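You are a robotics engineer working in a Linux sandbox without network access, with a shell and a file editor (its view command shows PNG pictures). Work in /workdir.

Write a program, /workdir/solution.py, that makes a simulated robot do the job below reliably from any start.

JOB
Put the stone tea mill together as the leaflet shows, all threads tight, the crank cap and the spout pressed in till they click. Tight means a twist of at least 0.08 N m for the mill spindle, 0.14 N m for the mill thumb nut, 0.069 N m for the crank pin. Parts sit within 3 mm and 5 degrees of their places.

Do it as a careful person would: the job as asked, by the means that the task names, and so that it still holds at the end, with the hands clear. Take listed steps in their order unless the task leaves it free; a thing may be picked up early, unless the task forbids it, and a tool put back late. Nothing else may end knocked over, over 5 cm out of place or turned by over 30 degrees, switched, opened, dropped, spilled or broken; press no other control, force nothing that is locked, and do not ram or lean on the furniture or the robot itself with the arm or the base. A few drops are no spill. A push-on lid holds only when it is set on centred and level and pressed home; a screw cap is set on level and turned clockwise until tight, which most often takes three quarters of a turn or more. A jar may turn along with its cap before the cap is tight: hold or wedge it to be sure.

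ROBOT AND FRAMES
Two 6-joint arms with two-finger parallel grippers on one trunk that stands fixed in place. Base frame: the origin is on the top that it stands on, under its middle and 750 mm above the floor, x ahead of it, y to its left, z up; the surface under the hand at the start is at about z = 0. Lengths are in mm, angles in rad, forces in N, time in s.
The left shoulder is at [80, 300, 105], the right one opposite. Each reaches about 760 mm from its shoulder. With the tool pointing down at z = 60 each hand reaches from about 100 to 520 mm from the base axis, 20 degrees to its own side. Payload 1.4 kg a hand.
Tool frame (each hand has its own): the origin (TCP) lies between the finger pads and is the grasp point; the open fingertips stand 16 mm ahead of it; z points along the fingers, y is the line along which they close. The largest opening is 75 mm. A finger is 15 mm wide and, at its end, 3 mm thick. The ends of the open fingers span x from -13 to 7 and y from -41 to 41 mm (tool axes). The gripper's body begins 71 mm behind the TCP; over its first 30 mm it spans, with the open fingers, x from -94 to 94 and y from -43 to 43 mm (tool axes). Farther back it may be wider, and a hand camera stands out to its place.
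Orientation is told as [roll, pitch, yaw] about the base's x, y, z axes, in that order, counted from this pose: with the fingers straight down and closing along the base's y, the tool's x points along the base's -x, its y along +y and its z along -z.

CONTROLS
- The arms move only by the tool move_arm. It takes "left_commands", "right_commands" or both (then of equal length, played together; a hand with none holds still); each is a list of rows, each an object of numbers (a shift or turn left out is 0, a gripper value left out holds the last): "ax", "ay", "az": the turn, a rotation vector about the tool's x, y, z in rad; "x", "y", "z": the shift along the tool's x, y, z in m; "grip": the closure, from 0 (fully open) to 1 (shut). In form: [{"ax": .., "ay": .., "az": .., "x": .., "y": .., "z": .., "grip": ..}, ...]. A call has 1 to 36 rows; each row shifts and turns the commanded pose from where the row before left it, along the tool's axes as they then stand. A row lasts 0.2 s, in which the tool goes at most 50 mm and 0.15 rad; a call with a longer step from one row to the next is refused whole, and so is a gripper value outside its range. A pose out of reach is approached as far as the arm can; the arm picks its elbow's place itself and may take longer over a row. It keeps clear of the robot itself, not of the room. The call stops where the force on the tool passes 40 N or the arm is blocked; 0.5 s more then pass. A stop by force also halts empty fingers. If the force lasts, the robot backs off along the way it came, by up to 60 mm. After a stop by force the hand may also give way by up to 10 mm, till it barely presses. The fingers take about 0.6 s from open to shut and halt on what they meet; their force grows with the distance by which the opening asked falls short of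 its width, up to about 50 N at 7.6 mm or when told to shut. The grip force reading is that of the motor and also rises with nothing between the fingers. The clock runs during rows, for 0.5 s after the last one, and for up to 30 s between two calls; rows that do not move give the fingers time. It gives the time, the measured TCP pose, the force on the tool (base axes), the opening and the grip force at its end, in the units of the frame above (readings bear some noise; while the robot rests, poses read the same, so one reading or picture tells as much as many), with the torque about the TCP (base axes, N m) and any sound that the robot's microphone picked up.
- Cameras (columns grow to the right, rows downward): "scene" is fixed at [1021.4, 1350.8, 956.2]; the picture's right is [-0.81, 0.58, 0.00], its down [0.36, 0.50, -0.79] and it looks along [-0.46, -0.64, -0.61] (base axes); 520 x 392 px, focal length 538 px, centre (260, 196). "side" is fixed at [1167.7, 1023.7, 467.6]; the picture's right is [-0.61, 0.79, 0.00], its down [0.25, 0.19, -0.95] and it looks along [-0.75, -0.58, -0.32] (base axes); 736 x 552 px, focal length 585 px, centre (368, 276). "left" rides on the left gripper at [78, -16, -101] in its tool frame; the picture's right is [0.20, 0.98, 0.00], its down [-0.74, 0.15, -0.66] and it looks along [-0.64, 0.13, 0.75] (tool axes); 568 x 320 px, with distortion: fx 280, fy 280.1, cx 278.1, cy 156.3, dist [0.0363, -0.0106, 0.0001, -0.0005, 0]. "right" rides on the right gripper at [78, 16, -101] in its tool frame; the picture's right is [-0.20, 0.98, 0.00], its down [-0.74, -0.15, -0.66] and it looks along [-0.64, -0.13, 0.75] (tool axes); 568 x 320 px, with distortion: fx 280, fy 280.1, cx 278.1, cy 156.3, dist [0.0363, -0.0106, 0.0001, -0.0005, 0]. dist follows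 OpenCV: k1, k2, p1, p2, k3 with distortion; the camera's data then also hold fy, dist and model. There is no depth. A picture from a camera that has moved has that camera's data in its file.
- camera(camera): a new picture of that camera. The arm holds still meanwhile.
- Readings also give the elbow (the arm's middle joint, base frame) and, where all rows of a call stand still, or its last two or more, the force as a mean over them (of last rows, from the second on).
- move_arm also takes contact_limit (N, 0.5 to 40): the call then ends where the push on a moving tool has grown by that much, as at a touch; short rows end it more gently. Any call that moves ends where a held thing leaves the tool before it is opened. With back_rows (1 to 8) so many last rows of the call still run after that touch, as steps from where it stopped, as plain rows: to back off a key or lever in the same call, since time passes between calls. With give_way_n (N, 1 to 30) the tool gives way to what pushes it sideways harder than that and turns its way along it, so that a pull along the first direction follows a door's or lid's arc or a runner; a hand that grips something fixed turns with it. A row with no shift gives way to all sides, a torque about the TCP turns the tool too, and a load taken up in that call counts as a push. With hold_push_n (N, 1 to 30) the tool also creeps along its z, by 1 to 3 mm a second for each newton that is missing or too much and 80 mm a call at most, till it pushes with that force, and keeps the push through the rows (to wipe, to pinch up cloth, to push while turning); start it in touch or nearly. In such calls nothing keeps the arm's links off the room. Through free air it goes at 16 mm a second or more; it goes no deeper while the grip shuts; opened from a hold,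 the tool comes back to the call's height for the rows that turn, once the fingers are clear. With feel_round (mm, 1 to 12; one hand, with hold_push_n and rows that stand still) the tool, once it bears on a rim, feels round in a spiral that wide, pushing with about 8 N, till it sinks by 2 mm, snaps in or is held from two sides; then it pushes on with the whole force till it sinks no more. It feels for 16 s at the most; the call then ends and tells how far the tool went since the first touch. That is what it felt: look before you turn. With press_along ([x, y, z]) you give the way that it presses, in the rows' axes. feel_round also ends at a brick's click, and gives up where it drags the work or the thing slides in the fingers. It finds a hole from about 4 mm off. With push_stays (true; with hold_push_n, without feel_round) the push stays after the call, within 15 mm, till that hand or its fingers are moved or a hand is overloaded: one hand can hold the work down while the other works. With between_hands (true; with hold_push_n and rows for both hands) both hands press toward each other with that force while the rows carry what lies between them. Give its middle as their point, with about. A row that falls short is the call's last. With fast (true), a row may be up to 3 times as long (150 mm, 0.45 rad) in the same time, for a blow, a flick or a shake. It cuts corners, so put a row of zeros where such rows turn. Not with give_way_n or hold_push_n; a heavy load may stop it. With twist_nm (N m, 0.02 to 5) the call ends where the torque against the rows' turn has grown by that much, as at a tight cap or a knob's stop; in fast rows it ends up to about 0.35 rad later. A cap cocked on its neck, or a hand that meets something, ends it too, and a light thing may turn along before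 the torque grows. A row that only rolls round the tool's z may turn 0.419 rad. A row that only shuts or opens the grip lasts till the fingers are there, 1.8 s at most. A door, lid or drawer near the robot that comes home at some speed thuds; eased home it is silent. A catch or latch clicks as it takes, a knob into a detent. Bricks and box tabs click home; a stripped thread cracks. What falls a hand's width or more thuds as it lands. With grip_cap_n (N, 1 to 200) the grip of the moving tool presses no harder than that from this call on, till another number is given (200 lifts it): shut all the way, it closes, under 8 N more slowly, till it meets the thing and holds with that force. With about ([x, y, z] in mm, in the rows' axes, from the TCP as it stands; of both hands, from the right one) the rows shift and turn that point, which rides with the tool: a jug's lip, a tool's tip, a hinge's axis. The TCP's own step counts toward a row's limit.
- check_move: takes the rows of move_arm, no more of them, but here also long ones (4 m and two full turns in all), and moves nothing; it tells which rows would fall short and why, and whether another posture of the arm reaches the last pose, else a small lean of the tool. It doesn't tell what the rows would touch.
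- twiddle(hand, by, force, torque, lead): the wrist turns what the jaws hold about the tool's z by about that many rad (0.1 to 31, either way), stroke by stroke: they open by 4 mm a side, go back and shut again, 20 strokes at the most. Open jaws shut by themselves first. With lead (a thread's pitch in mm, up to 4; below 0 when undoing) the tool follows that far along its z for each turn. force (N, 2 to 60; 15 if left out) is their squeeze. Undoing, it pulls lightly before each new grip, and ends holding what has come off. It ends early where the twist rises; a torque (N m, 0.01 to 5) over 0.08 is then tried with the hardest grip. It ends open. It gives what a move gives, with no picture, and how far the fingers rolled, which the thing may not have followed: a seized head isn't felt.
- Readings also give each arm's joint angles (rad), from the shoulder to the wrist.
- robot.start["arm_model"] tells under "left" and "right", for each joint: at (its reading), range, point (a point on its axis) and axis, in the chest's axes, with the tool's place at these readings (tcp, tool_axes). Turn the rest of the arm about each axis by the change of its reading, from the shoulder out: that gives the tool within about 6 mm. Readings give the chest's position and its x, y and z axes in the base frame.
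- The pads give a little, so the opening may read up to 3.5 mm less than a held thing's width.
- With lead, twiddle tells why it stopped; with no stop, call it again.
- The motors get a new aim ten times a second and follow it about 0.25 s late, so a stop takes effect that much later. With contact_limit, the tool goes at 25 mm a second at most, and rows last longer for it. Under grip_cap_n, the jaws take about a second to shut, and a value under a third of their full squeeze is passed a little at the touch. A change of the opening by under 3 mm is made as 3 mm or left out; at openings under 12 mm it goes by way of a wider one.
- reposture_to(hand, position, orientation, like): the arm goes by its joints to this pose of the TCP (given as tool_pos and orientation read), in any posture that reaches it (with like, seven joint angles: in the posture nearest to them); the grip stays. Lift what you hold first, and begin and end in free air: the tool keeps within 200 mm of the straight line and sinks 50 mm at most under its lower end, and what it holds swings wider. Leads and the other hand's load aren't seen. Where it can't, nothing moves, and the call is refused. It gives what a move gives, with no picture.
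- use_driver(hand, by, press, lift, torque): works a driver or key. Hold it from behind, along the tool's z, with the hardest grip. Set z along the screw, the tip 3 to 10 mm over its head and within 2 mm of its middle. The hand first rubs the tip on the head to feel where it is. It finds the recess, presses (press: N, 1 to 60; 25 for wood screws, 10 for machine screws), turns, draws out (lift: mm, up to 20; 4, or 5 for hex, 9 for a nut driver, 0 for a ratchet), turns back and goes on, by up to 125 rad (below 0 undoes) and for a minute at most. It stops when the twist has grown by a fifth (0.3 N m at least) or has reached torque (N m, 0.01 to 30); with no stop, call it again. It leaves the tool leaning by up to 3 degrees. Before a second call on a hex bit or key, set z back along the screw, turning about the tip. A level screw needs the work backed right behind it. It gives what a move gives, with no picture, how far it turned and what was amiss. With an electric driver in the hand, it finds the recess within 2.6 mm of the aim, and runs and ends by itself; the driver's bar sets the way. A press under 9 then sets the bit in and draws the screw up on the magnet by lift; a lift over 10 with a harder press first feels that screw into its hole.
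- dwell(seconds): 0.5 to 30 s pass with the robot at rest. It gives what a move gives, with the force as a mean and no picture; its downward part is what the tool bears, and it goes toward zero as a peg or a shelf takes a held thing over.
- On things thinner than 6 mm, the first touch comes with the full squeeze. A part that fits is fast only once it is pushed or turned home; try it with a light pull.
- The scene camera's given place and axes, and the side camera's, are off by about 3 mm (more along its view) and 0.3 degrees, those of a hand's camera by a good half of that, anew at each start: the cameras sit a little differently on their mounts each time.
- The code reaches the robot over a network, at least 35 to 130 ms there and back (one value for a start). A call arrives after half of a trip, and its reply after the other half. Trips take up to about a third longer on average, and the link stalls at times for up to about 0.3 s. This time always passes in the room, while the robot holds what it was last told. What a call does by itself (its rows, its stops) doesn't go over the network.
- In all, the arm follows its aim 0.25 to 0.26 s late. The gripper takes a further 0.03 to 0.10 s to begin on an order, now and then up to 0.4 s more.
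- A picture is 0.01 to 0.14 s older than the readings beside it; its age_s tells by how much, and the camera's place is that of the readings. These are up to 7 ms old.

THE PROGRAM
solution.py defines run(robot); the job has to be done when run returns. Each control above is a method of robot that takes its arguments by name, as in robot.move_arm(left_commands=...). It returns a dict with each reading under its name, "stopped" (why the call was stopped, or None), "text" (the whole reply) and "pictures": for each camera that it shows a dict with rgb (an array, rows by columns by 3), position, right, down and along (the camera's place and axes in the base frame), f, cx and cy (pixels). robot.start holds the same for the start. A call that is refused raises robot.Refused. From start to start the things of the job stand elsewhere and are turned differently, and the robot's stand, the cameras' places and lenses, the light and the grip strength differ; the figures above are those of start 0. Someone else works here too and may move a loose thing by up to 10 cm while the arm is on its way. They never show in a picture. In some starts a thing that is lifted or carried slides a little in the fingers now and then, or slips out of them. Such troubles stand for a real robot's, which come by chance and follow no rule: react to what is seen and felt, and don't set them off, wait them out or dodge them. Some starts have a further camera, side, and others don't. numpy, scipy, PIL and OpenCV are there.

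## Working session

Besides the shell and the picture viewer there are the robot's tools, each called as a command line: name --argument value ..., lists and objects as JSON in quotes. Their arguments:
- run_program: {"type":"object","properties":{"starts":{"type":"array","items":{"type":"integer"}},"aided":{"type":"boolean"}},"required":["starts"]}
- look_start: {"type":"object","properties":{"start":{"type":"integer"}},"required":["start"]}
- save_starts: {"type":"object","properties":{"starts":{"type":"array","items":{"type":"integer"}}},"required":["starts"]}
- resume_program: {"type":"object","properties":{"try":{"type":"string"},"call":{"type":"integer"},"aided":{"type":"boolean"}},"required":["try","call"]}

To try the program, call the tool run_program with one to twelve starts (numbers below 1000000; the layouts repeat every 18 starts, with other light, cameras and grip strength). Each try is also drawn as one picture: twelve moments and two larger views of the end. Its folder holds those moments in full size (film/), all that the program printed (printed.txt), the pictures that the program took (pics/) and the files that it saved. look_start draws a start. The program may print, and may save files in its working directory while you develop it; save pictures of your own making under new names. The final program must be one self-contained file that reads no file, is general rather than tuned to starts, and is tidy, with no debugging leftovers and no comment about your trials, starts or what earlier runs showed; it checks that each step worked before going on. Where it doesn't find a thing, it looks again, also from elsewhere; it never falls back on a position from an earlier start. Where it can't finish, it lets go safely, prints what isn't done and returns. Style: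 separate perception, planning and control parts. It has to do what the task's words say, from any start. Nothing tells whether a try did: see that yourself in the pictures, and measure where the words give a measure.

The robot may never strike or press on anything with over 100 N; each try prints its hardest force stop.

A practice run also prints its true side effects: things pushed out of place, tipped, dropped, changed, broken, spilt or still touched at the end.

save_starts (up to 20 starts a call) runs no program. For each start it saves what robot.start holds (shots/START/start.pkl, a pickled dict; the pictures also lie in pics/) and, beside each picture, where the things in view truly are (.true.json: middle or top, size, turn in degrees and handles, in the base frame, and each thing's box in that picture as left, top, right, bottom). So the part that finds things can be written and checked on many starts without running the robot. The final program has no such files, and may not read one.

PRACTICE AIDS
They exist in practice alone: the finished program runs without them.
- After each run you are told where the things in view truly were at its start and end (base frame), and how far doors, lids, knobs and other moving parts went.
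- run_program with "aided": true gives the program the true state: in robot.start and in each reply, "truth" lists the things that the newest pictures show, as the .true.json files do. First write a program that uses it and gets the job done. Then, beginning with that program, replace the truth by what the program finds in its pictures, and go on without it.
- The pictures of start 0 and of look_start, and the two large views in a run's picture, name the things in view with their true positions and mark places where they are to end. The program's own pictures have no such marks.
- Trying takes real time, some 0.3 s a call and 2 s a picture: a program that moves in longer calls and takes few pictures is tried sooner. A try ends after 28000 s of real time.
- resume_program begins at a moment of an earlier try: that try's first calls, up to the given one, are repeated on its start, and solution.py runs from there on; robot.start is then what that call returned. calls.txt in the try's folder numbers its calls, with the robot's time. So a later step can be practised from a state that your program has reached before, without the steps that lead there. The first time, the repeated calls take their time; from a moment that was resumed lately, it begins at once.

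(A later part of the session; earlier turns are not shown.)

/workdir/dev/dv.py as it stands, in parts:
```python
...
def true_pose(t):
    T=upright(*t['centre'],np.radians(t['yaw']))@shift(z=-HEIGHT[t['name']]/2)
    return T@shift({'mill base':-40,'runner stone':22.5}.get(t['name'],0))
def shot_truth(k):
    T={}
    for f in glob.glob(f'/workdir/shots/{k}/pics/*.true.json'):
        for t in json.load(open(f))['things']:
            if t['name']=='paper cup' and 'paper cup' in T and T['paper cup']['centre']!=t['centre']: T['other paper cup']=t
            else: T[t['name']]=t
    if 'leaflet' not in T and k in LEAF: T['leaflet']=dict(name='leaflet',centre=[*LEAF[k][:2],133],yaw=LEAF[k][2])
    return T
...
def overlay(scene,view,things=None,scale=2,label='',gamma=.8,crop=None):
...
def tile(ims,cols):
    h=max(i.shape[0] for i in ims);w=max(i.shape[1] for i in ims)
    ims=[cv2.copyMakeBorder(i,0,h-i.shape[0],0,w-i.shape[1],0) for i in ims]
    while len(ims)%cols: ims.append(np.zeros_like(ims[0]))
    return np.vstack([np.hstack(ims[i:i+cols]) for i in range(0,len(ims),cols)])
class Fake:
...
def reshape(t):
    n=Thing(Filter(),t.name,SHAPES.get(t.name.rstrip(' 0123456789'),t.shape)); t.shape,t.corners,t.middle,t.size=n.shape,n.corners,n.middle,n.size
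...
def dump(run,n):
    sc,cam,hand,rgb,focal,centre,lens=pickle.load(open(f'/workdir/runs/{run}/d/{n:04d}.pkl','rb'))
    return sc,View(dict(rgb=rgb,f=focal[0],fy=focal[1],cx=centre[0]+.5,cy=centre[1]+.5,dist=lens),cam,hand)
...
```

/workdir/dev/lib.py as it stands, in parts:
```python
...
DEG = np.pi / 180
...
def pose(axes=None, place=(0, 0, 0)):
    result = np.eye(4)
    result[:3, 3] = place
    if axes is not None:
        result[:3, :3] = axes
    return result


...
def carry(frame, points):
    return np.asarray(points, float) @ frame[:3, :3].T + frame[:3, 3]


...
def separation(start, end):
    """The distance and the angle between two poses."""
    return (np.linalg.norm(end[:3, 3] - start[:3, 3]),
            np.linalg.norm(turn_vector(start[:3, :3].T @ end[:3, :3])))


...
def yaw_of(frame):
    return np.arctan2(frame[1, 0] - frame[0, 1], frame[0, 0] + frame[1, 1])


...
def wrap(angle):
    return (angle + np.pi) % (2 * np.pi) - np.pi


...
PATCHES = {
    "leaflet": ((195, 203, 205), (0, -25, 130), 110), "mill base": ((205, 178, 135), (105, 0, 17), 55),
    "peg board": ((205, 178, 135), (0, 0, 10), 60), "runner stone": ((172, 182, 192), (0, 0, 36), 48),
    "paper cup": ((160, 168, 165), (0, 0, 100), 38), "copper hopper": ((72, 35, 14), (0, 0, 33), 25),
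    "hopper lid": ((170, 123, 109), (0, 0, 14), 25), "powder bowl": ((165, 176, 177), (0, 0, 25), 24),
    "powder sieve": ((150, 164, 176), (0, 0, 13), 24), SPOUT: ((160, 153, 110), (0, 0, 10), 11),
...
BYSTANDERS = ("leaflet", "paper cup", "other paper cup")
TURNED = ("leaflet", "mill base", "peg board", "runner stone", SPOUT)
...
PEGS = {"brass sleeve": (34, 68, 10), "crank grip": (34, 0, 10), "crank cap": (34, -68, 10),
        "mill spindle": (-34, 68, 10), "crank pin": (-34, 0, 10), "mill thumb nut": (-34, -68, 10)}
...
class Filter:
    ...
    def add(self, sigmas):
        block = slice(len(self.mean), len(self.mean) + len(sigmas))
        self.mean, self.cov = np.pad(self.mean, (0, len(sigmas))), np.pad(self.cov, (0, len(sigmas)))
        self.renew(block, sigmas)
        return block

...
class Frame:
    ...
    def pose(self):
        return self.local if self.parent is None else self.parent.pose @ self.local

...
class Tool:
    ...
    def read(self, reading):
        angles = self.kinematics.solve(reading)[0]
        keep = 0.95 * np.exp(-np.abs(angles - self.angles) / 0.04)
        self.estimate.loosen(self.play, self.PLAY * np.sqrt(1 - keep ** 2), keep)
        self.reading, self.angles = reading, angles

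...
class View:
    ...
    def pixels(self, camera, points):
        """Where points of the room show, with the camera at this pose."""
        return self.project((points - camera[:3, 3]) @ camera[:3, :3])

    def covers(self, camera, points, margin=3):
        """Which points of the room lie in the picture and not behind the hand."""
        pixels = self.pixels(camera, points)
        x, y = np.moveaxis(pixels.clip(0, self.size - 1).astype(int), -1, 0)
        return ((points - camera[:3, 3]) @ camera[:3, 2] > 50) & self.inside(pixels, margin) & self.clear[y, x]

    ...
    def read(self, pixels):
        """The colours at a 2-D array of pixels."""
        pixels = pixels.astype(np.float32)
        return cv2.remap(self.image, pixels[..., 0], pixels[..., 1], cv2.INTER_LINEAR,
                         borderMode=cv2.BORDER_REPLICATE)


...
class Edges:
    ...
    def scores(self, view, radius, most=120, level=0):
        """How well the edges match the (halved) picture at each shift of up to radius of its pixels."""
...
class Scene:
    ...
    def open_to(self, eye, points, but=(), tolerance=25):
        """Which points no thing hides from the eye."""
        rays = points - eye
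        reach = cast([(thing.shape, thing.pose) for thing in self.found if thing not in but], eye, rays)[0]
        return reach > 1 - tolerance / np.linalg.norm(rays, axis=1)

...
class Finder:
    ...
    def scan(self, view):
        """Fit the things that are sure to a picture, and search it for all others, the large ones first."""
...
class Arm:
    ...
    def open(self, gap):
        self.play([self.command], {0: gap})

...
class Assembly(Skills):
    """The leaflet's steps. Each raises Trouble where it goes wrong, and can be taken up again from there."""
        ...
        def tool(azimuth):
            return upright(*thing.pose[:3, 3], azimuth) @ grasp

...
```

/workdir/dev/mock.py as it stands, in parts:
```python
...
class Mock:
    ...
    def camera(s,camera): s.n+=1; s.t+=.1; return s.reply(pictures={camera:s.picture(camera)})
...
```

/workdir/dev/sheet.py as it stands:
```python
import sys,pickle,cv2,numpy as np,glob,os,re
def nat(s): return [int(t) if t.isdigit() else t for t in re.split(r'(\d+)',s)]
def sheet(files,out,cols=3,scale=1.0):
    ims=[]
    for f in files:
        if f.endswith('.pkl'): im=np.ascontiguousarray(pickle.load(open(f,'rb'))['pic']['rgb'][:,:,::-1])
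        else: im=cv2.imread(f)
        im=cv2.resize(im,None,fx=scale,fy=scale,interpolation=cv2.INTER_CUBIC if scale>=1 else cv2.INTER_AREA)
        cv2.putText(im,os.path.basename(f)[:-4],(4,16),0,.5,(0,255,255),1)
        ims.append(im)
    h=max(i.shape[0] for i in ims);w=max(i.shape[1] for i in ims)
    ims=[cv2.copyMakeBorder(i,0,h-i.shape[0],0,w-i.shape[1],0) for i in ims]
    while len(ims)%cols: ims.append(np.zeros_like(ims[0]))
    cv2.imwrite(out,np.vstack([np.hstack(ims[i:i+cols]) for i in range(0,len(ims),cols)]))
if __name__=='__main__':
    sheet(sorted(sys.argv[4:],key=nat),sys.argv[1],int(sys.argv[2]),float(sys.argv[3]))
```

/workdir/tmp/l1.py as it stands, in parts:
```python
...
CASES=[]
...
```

View /workdir/tmp/a.png

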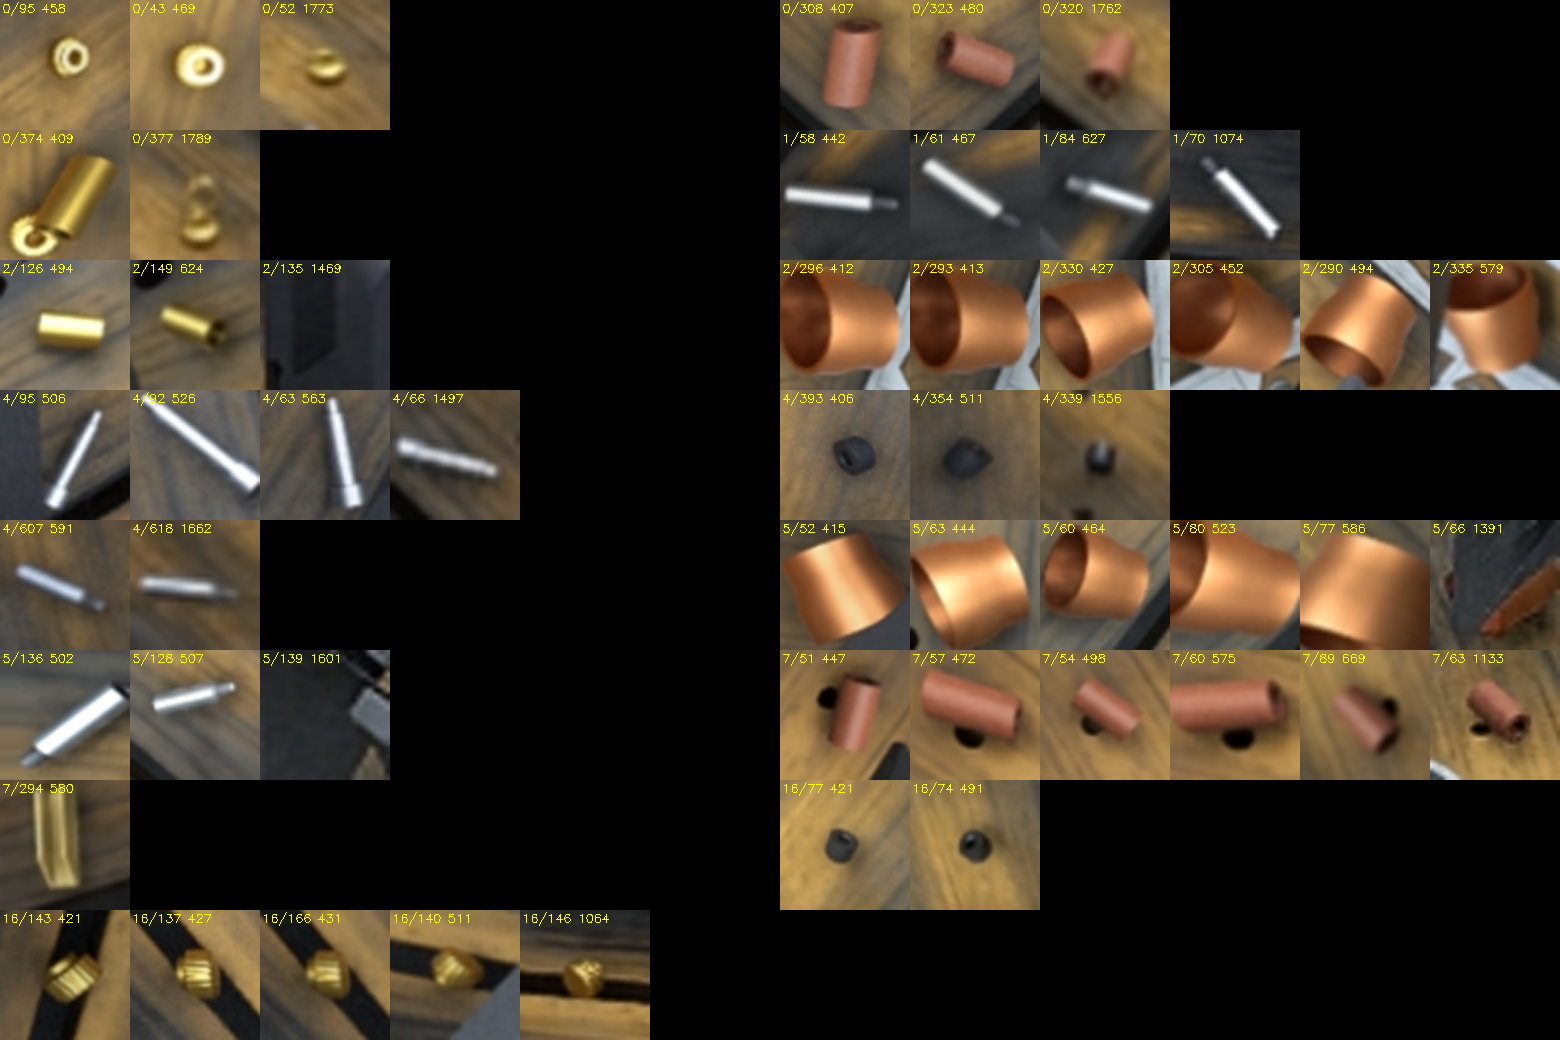

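```bash
cd /workdir && cat > tmp/l2.py <<'P'
import sys; sys.path.insert(0,'/workdir/dev'); sys.path.insert(0,'/workdir/tmp')
from l1 import *
for s,name,c,a,b in CASES:
    cols=[]
    for n in range(a,b+1):
        if not os.path.exists(f'runs/017_start{s}/d/{n:04d}.pkl'): continue
        sc,v=dump(f'017_start{s}',n); C=v.camera.pose
        if not v.hand or not v.covers(C,c[None],15)[0] or not sc.open_to(C[:3,3],c[None],[sc[name]])[0]: continue
        r=PATCHES[name][2]*.7; g=np.mgrid[-3:4,-3:4,:1].reshape(3,-1).T*r/3+c
        col=v.read(v.pixels(C,g[None]))[0]; o=np.argsort(col.sum(1)*(-1 if 'cap' in name else 1)); cols.append(col[o[25:45]].mean(0).round())
    print(s,name,PATCHES[name][0],*cols)
P
python3 tmp/l2.py; grep -n "scan\|TROUBLE\|NO WAY\|CHECK" runs/017_start12/log.txt | cut -c1-260; grep -n "CHECK\|NO WAY\|plan" runs/017_start16/log.txt | head -12 | cut -c1-300
```

```text
0 mill thumb nut (215, 196, 116) [249. 242. 192.] [211. 198. 142.]
0 crank grip (115, 78, 60) [180. 126. 108.] [172. 118. 100.]
0 brass sleeve (155, 115, 55) [166. 139.  61.]
1 mill spindle (148, 128, 98) [203. 206. 207.] [213. 215. 215.] [205. 211. 216.]
2 brass sleeve (155, 115, 55) [253. 252. 211.] [209. 195. 114.]
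2 copper hopper (72, 35, 14) [233. 165. 108.] [174. 116.  72.] [200. 134.  85.] [161. 105.  65.] [214. 147.  94.] [186. 128.  85.]
4 crank pin (157, 140, 113) [72. 69. 63.] [101. 101. 102.] [82. 84. 88.]
4 crank cap (70, 72, 75) [40. 40. 43.] [40. 40. 42.]
4 mill spindle (148, 128, 98) [167. 178. 195.]
5 copper hopper (72, 35, 14) [243. 187. 129.] [194. 132.  83.] [252. 196. 133.] [224. 159. 103.] [211. 145.  92.]
5 mill spindle (148, 128, 98) [89. 86. 79.] [155. 164. 169.]
7 crank grip (115, 78, 60) [153.  97.  77.] [178. 120.  99.] [186. 122.  99.] [172. 108.  85.] [163. 114.  95.]
7 bamboo spout (160, 153, 110) [154. 136.  84.]
16 crank cap (70, 72, 75) [34. 34. 31.] [50. 49. 46.]
16 mill thumb nut (215, 196, 116) [188. 168.  95.] [165. 143.  73.] [176. 160.  91.] [173. 153.  82.]
3:   3        scan base- board- stone?0.75(184,-445) hopper?0.61(477,-373) lid?0.87(456,-466) bowl?0.42(366,-284) sieve!1.04(281,149) spout!0.68(168,-173) cup- leaflet!0.71(800,-127) cup- cpu5.1
5:   6        scan base- board- stone?0.70(184,-442) hopper!0.92(476,-369) lid!0.84(455,-462) bowl?0.42(365,-281) sieve!1.04(281,150) spout!0.68(168,-171) cup- leaflet!0.71(799,-125) cup- cpu5.1
7:   9        scan base- board- stone?0.70(185,-442) hopper!0.92(476,-369) lid!0.84(456,-462) bowl- sieve!1.04(281,150) spout!0.68(168,-172) cup- leaflet!0.71(800,-126) cup- cpu4.3
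9:  12        scan base- board- stone!0.86(184,-439) hopper!0.92(476,-369) lid!0.84(455,-462) bowl- sieve!1.04(281,151) spout!0.68(168,-171) cup- leaflet!0.71(799,-125) cup- cpu3.4
11:  15        scan base?0.55(315,-161) board- stone!0.86(184,-438) hopper!0.92(476,-369) lid!0.84(455,-461) bowl- sieve!1.04(281,151) spout!0.68(167,-170) cup- leaflet!0.71(798,-125) cup- cpu3.4
13:  18        scan base!0.73(316,-160) board- stone!0.86(184,-439) hopper!0.92(476,-369) lid!0.84(455,-461) bowl- sieve!1.04(281,151) spout!0.68(167,-171) cup- leaflet!0.71(798,-125) cup- cpu2.4
15:  21        scan base!0.73(316,-160) board- stone!0.86(184,-438) hopper!0.92(476,-368) lid!0.84(455,-461) bowl?0.67(200,193) sieve!1.04(281,150) spout!0.68(168,-170) cup- leaflet!0.71(798,-125) cup- cpu1.6
18:  26        scan base!0.73(316,-160) board- stone!0.86(184,-439) hopper!0.92(476,-369) lid!0.84(455,-462) bowl!1.05(201,194) sieve!1.04(281,150) spout!0.68(168,-171) cup- leaflet!0.71(799,-126) cup- cpu2.0
20:  29        scan base!0.73(315,-160) board- stone!0.86(184,-439) hopper!0.92(477,-368) lid!0.84(456,-461) bowl!1.05(201,194) sieve!1.04(281,151) spout!0.68(168,-170) cup- leaflet!0.71(799,-124) cup- cpu1.2
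22:  32        scan base!0.73(316,-160) board- stone!0.86(184,-439) hopper!0.92(477,-368) lid!0.84(456,-461) bowl!1.05(201,194) sieve!1.04(281,151) spout!0.68(168,-170) cup!0.88(200,353) leaflet!0.71(799,-124) cup- cpu1.2
24:  35        scan base!0.73(315,-159) board- stone!0.86(184,-438) hopper!0.92(476,-367) lid!0.84(455,-460) bowl!1.05(201,194) sieve!1.04(281,151) spout!0.68(168,-169) cup!0.88(202,352) leaflet!0.71(799,-124) cup- cpu1.3
27:  40        scan base!0.73(315,-159) board- stone!0.86(184,-438) hopper!0.92(476,-367) lid!0.84(455,-460) bowl!1.05(200,194) sieve!1.04(281,151) spout!0.68(168,-169) cup!0.88(202,352) leaflet!0.71(799,-124) cup- cpu1.8
29:  43        scan base!0.73(315,-159) board- stone!0.86(184,-438) hopper!0.92(476,-367) lid!0.84(455,-460) bowl!1.05(201,194) sieve!1.04(281,151) spout!0.68(168,-169) cup!0.88(202,352) leaflet!0.71(799,-124) cup- cpu0.9
32:  48        scan base!0.73(315,-159) board- stone!0.86(184,-438) hopper!0.92(476,-367) lid!0.84(455,-460) bowl!1.05(201,193) sieve!1.04(281,151) spout!0.68(168,-169) cup!0.88(202,352) leaflet!0.71(799,-124) cup!0.99(209,593) cpu1.2
34:  51        scan base!0.73(314,-158) board?0.42(633,-43) stone!0.86(184,-438) hopper!0.92(476,-366) lid!0.84(455,-459) bowl!1.05(200,194) sieve!1.04(281,152) spout!0.68(167,-169) cup!0.88(201,349) leaflet!0.71(798,-124) cup!0.99(209,590) cpu1.6
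36:  54        scan base!0.73(314,-159) board- stone!0.86(184,-438) hopper!0.92(476,-366) lid!0.84(455,-459) bowl!1.05(201,194) sieve!1.04(281,152) spout!0.68(167,-169) cup!0.88(203,350) leaflet!0.71(800,-125) cup!0.99(210,590) cpu2.0
38:  57        scan base!0.73(314,-159) board- stone!0.86(184,-438) hopper!0.92(476,-366) lid!0.84(455,-459) bowl!1.05(201,194) sieve!1.04(281,152) spout!0.68(167,-169) cup!0.88(203,350) leaflet!0.71(801,-125) cup!0.99(210,590) cpu1.4
41:  62        scan base!0.73(314,-159) board- stone!0.86(184,-438) hopper!0.92(476,-366) lid!0.84(455,-459) bowl!1.05(201,194) sieve!1.04(281,152) spout!0.68(167,-169) cup!0.88(203,350) leaflet!0.71(801,-125) cup!0.99(210,590) cpu0.7
43:  65        scan base!0.73(314,-158) board- stone!0.86(184,-438) hopper!0.92(476,-366) lid!0.84(455,-459) bowl!1.05(201,194) sieve!1.04(281,152) spout!0.68(167,-169) cup!0.88(203,350) leaflet!0.71(801,-125) cup!0.99(211,590) cpu0.9
46:TROUBLE bamboo spout | cannot topple | call 65 in 
54:TROUBLE crank pin | the crank pin isn't where it was | call 69 in pick.reach_for.look
32:        plan transfer right cost 0.7 stop False cpu0.2
33:   CHECK right hand would fall short: row 30 (row 30: the arm would meet the other arm; short by 15.0 mm and 0.0 rad; no clear posture reaches the last pose from here; it does with the tool turned by [-0.087, 0.209, 0.105] rad about the base axes)
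34:   CHECK right hand would fall short: row 30 (row 30: the arm would meet the other arm; short by 16.0 mm and 0.0 rad; no clear posture reaches the last pose from here; it does with the tool turned by [-0.087, 0.209, 0.105] rad about the base axes)
35:   CHECK right hand would fall short: row 30 (row 30: the arm would meet the other arm; short by 15.0 mm and 0.0 rad; no clear posture reaches the last pose from here; it does with the tool turned by [-0.087, 0.209, 0.105] rad about the base axes)
36:   CHECK right hand would fall short: row 30 (row 30: the arm would meet the other arm; short by 18.0 mm and 0.0 rad; no clear posture reaches the last pose from here; it does with the tool turned by [-0.087, 0.209, 0.105] rad about the base axes)
37:   CHECK right hand would fall short: row 30 (row 30: the arm would meet the other arm; short by 16.0 mm and 0.0 rad; no clear posture reaches the last pose from here; it does with the tool turned by [-0.087, 0.209, 0.105] rad about the base axes)
38:  NO WAY right (371,-356,325) -> (156,205,90) (array([120.62,  17.87]), array([0.16, 0.86])) routes 90
```

```bash
cd /workdir && python3 dev/sheet.py tmp/a.png 3 0.55 runs/017_start12/v/{0003,0006,0009,0015,0021,0026,0029,0032,0035}.jpg
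```

```text
(no output)
```

View /workdir/tmp/a.png

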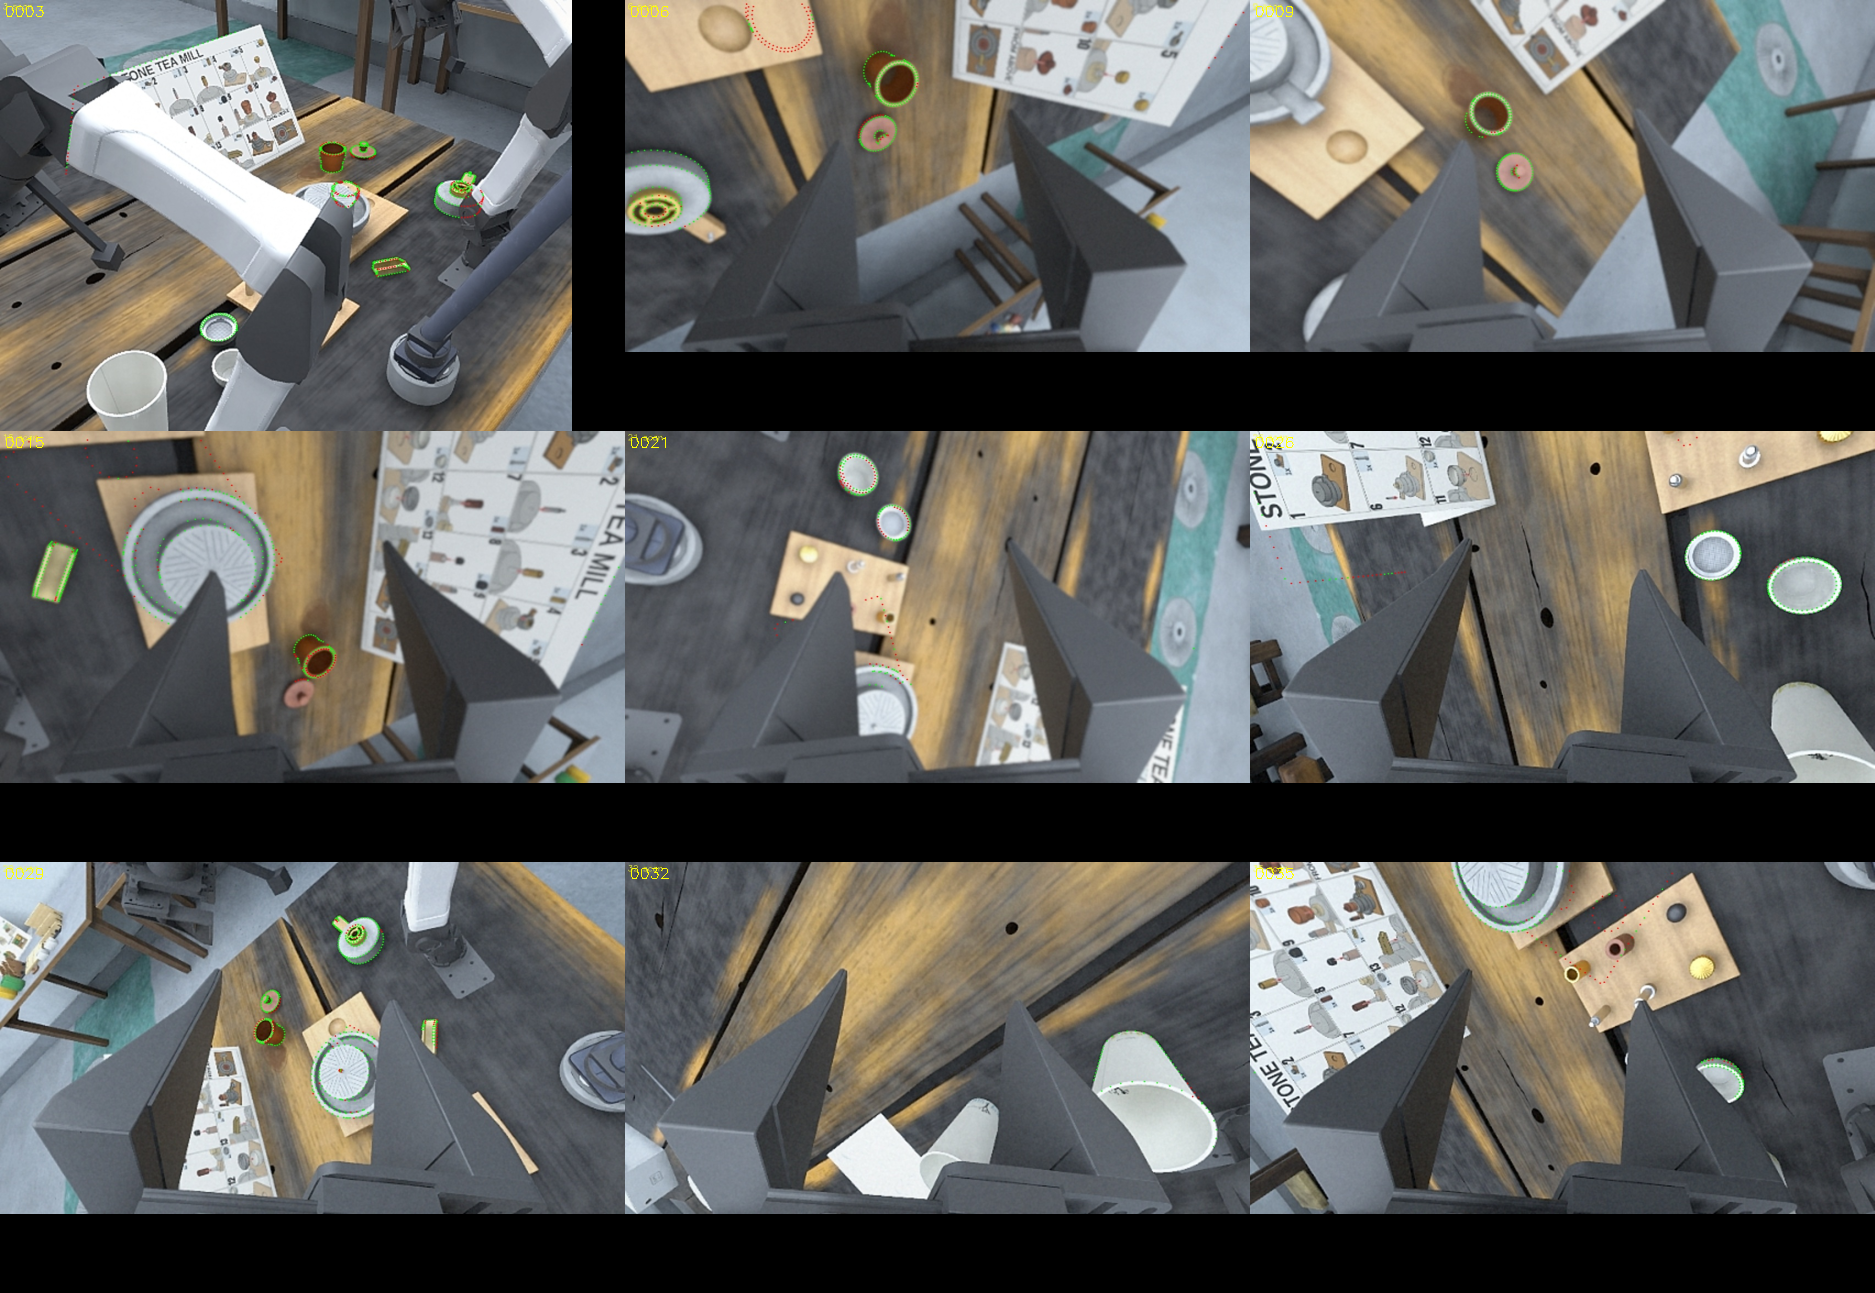

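```bash
cd /workdir && cat > tmp/s1.py <<'P'
import sys; sys.path.insert(0,'/workdir/dev')
from dv import *
RUNS=sorted([os.path.basename(p) for r in('014','015','017') for p in glob.glob(f'/workdir/runs/{r}_start*')],key=nat)
def views(run,job):
    for l in open(f'/workdir/runs/{run}/log.txt'):
        if l.startswith('====='): break
        m=re.match(r'\s*(\d+)\s+scan',l)
        if not m: continue
        n=int(m.group(1)); sc,v=dump(run,n); cam=v.camera
        if cam.parent is None: job.overhead.nominal=cam.nominal; v.camera=job.overhead
        else:
            a=job.arms[int(cam.parent.kinematics.base[1]<0)]; a.camera.nominal=cam.nominal; a.tool.kinematics=cam.parent.kinematics; a.tool.read(cam.parent.reading); v.camera=a.camera
        yield n,v
def wrong(t,TR):
    names=['paper cup','other paper cup'] if 'cup' in t.name else [t.name]
    if any(n not in TR for n in names) and not any(n in TR and separation(true_pose(TR[n]),t.pose)[0]<30 for n in names): return None
    return not any(np.linalg.norm((true_pose(TR[n])-t.pose)[:2,3])<(45 if n=='leaflet' else 25) and (n not in TURNED or abs(wrap(yaw_of(t.pose)-yaw_of(true_pose(TR[n]))))<.2) for n in names if n in TR)
if __name__=='__main__':
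    part,of=map(int,sys.argv[1:3])
    for run in (sys.argv[3:] or RUNS)[part::of]:
        k=int(run.split('start')[1])%18; job=Assembly(Fake(k)); TR=shot_truth(k); ev=Counter(); t0=time.process_time(); last=0; cnt=0
        things=[job.scene[n] for n in PATCHES if n not in PEGS]
        for n,v in views(run,job):
            job.finder.scan(v); cnt+=1
            for t in things:
                if not t.lost and wrong(t,TR): ev[t.name.split()[-1]+'?!'[t.trust-1]]+=1
            if any(t.trust<2 or wrong(t,TR) for t in things if t.name not in BYSTANDERS): last=cnt
        print(run,'done after %d/%d'%(last+1,cnt),'false',dict(ev),'END',[t.name.split()[-1]+'-?!'[t.trust]+'X'*bool(t.trust and wrong(t,TR)) for t in things if t.trust<2-(t.name in BYSTANDERS) or wrong(t,TR)],'cpu%.0f'%(time.process_time()-t0),flush=True)
P
export OMP_NUM_THREADS=1; (timeout 570 python3 tmp/s1.py 0 2 > tmp/o0.txt 2>&1 &  timeout 570 python3 tmp/s1.py 1 2 > tmp/o1.txt 2>&1; wait); sort tmp/o0.txt tmp/o1.txt | tee tmp/s1_base.txt
```

```text
014_start36 done after 12/11 false {} END ['bowl?', 'spout?'] cpu35
014_start37 done after 9/13 false {'sieve?': 3, 'stone?': 1} END [] cpu28
014_start38 done after 18/17 false {'sieve?': 3, 'spout?': 6} END ['spout?', 'cup-'] cpu34
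014_start39 done after 7/7 false {'sieve?': 6} END [] cpu15
014_start40 done after 8/8 false {'sieve?': 3} END [] cpu20
014_start41 done after 3/5 false {} END [] cpu13
014_start42 done after 5/6 false {} END [] cpu23
014_start43 done after 2/3 false {} END [] cpu6
014_start44 done after 15/15 false {'sieve?': 5, 'spout?': 3, 'stone?': 3} END [] cpu24
014_start45 done after 7/8 false {} END [] cpu22
014_start46 done after 8/17 false {} END [] cpu31
014_start47 done after 11/10 false {'spout?': 3} END ['sieve?'] cpu30
015_start48 done after 6/6 false {'bowl?': 3, 'sieve?': 1} END [] cpu18
015_start49 done after 8/8 false {'leaflet?': 5, 'leaflet!': 3} END ['leaflet!X'] cpu32
015_start50 done after 5/7 false {} END [] cpu22
015_start51 done after 20/19 false {'leaflet!': 19, 'sieve!': 19, 'stone?': 2, 'bowl?': 13} END ['leaflet!X', 'bowl?X', 'sieve!X'] cpu33
015_start52 done after 10/10 false {'leaflet?': 6, 'stone?': 2, 'board?': 4} END ['cup-'] cpu36
015_start53 done after 5/7 false {'leaflet?': 7} END ['leaflet?X'] cpu23
015_start54 done after 3/5 false {} END [] cpu13
015_start55 done after 4/9 false {} END [] cpu19
015_start56 done after 21/20 false {'spout?': 19, 'stone?': 7} END ['spout?X'] cpu69
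015_start57 done after 5/10 false {'bowl?': 4, 'sieve?': 2, 'spout?': 3} END [] cpu23
015_start58 done after 5/6 false {} END [] cpu18
015_start59 done after 3/5 false {'sieve?': 2} END [] cpu15
017_start0 done after 3/5 false {'leaflet?': 2, 'leaflet!': 3} END ['leaflet!X'] cpu15
017_start1 done after 4/5 false {} END [] cpu14
017_start12 done after 20/19 false {'leaflet!': 19, 'bowl?': 2, 'stone?': 2, 'base?': 1, 'base!': 14} END ['leaflet!X', 'base!X'] cpu36
017_start16 done after 6/12 false {'stone?': 4} END [] cpu23
017_start2 done after 24/23 false {'spout!': 22, 'leaflet?': 2, 'leaflet!': 17} END ['leaflet!X', 'hopper?', 'spout!X'] cpu27
017_start4 done after 9/9 false {'sieve?': 3} END [] cpu25
017_start5 done after 4/8 false {} END [] cpu15
017_start7 done after 2/7 false {} END [] cpu13
```

```bash
cd /workdir && cat > tmp/s2.py <<'P'
import sys; sys.path.insert(0,'/workdir/dev'); sys.path.insert(0,'/workdir/tmp')
from s1 import *
ims=[]
for run in sys.argv[2:]:
    k=int(run.split('start')[1])%18; job=Assembly(Fake(k)); TR=shot_truth(k); seen=set()
    things=[job.scene[n] for n in PATCHES if n not in PEGS]
    for c,(n,v) in enumerate(views(run,job)):
        job.finder.scan(v)
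        for t in things:
            if t.trust==2 and wrong(t,TR) and t not in seen:
                seen.add(t); u=v.pixels(v.camera.pose,carry(t.pose,t.middle)); r=max(40,1.1*t.size*v.focal[0]/np.linalg.norm(t.pose[:3,3]-v.camera.pose[:3,3]))
                crop=np.r_[np.maximum(u-r,0),u+r]; ims.append(overlay(job.scene,v,[t],170/r,f'{run[9:]}/{n} {t.name} {job.finder.scores[t]:.2f}',crop=crop))
                print(run,n,t.name,t.pose[:2,3],yaw_of(t.pose)/DEG,true_pose(TR[t.name])[:2,3],TR[t.name]['yaw'])
        if c>6: break
cv2.imwrite(sys.argv[1],tile(ims,5))
P
export OMP_NUM_THREADS=1; (python3 tmp/s2.py tmp/a.png 015_start49 015_start51 017_start0 &  python3 tmp/s2.py tmp/b.png 017_start12 017_start2; wait); python3 -c "
import sys; sys.path.insert(0,'/workdir/dev')
from dv import *
cv2.imwrite('tmp/a.png',tile([cv2.imread('tmp/a.png'),cv2.imread('tmp/b.png')],1))"
```

```text
Traceback (most recent call last):
  File "/workdir/tmp/s2.py", line 12, in <module>
    crop=np.r_[np.maximum(u-r,0),u+r]; ims.append(overlay(job.scene,v,[t],170/r,f'{run[9:]}/{n} {t.name} {job.finder.scores[t]:.2f}',crop=crop))
                                                  ~~~~~~~^^^^^^^^^^^^^^^^^^^^^^^^^^^^^^^^^^^^^^^^^^^^^^^^^^^^^^^^^^^^^^^^^^^^^^^^^^^^^^^^^^^^^^
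  File "/workdir/dev/dv.py", line 34, in overlay
    if crop: im=im[int(crop[1]*scale):int(crop[3]*scale),int(crop[0]*scale):int(crop[2]*scale)].copy()
       ^^^^
ValueError: The truth value of an array with more than one element is ambiguous. Use a.any() or a.all()
Traceback (most recent call last):
  File "/workdir/tmp/s2.py", line 12, in <module>
    crop=np.r_[np.maximum(u-r,0),u+r]; ims.append(overlay(job.scene,v,[t],170/r,f'{run[9:]}/{n} {t.name} {job.finder.scores[t]:.2f}',crop=crop))
                                                  ~~~~~~~^^^^^^^^^^^^^^^^^^^^^^^^^^^^^^^^^^^^^^^^^^^^^^^^^^^^^^^^^^^^^^^^^^^^^^^^^^^^^^^^^^^^^^
  File "/workdir/dev/dv.py", line 34, in overlay
    if crop: im=im[int(crop[1]*scale):int(crop[3]*scale),int(crop[0]*scale):int(crop[2]*scale)].copy()
       ^^^^
ValueError: The truth value of an array with more than one element is ambiguous. Use a.any() or a.all()
```

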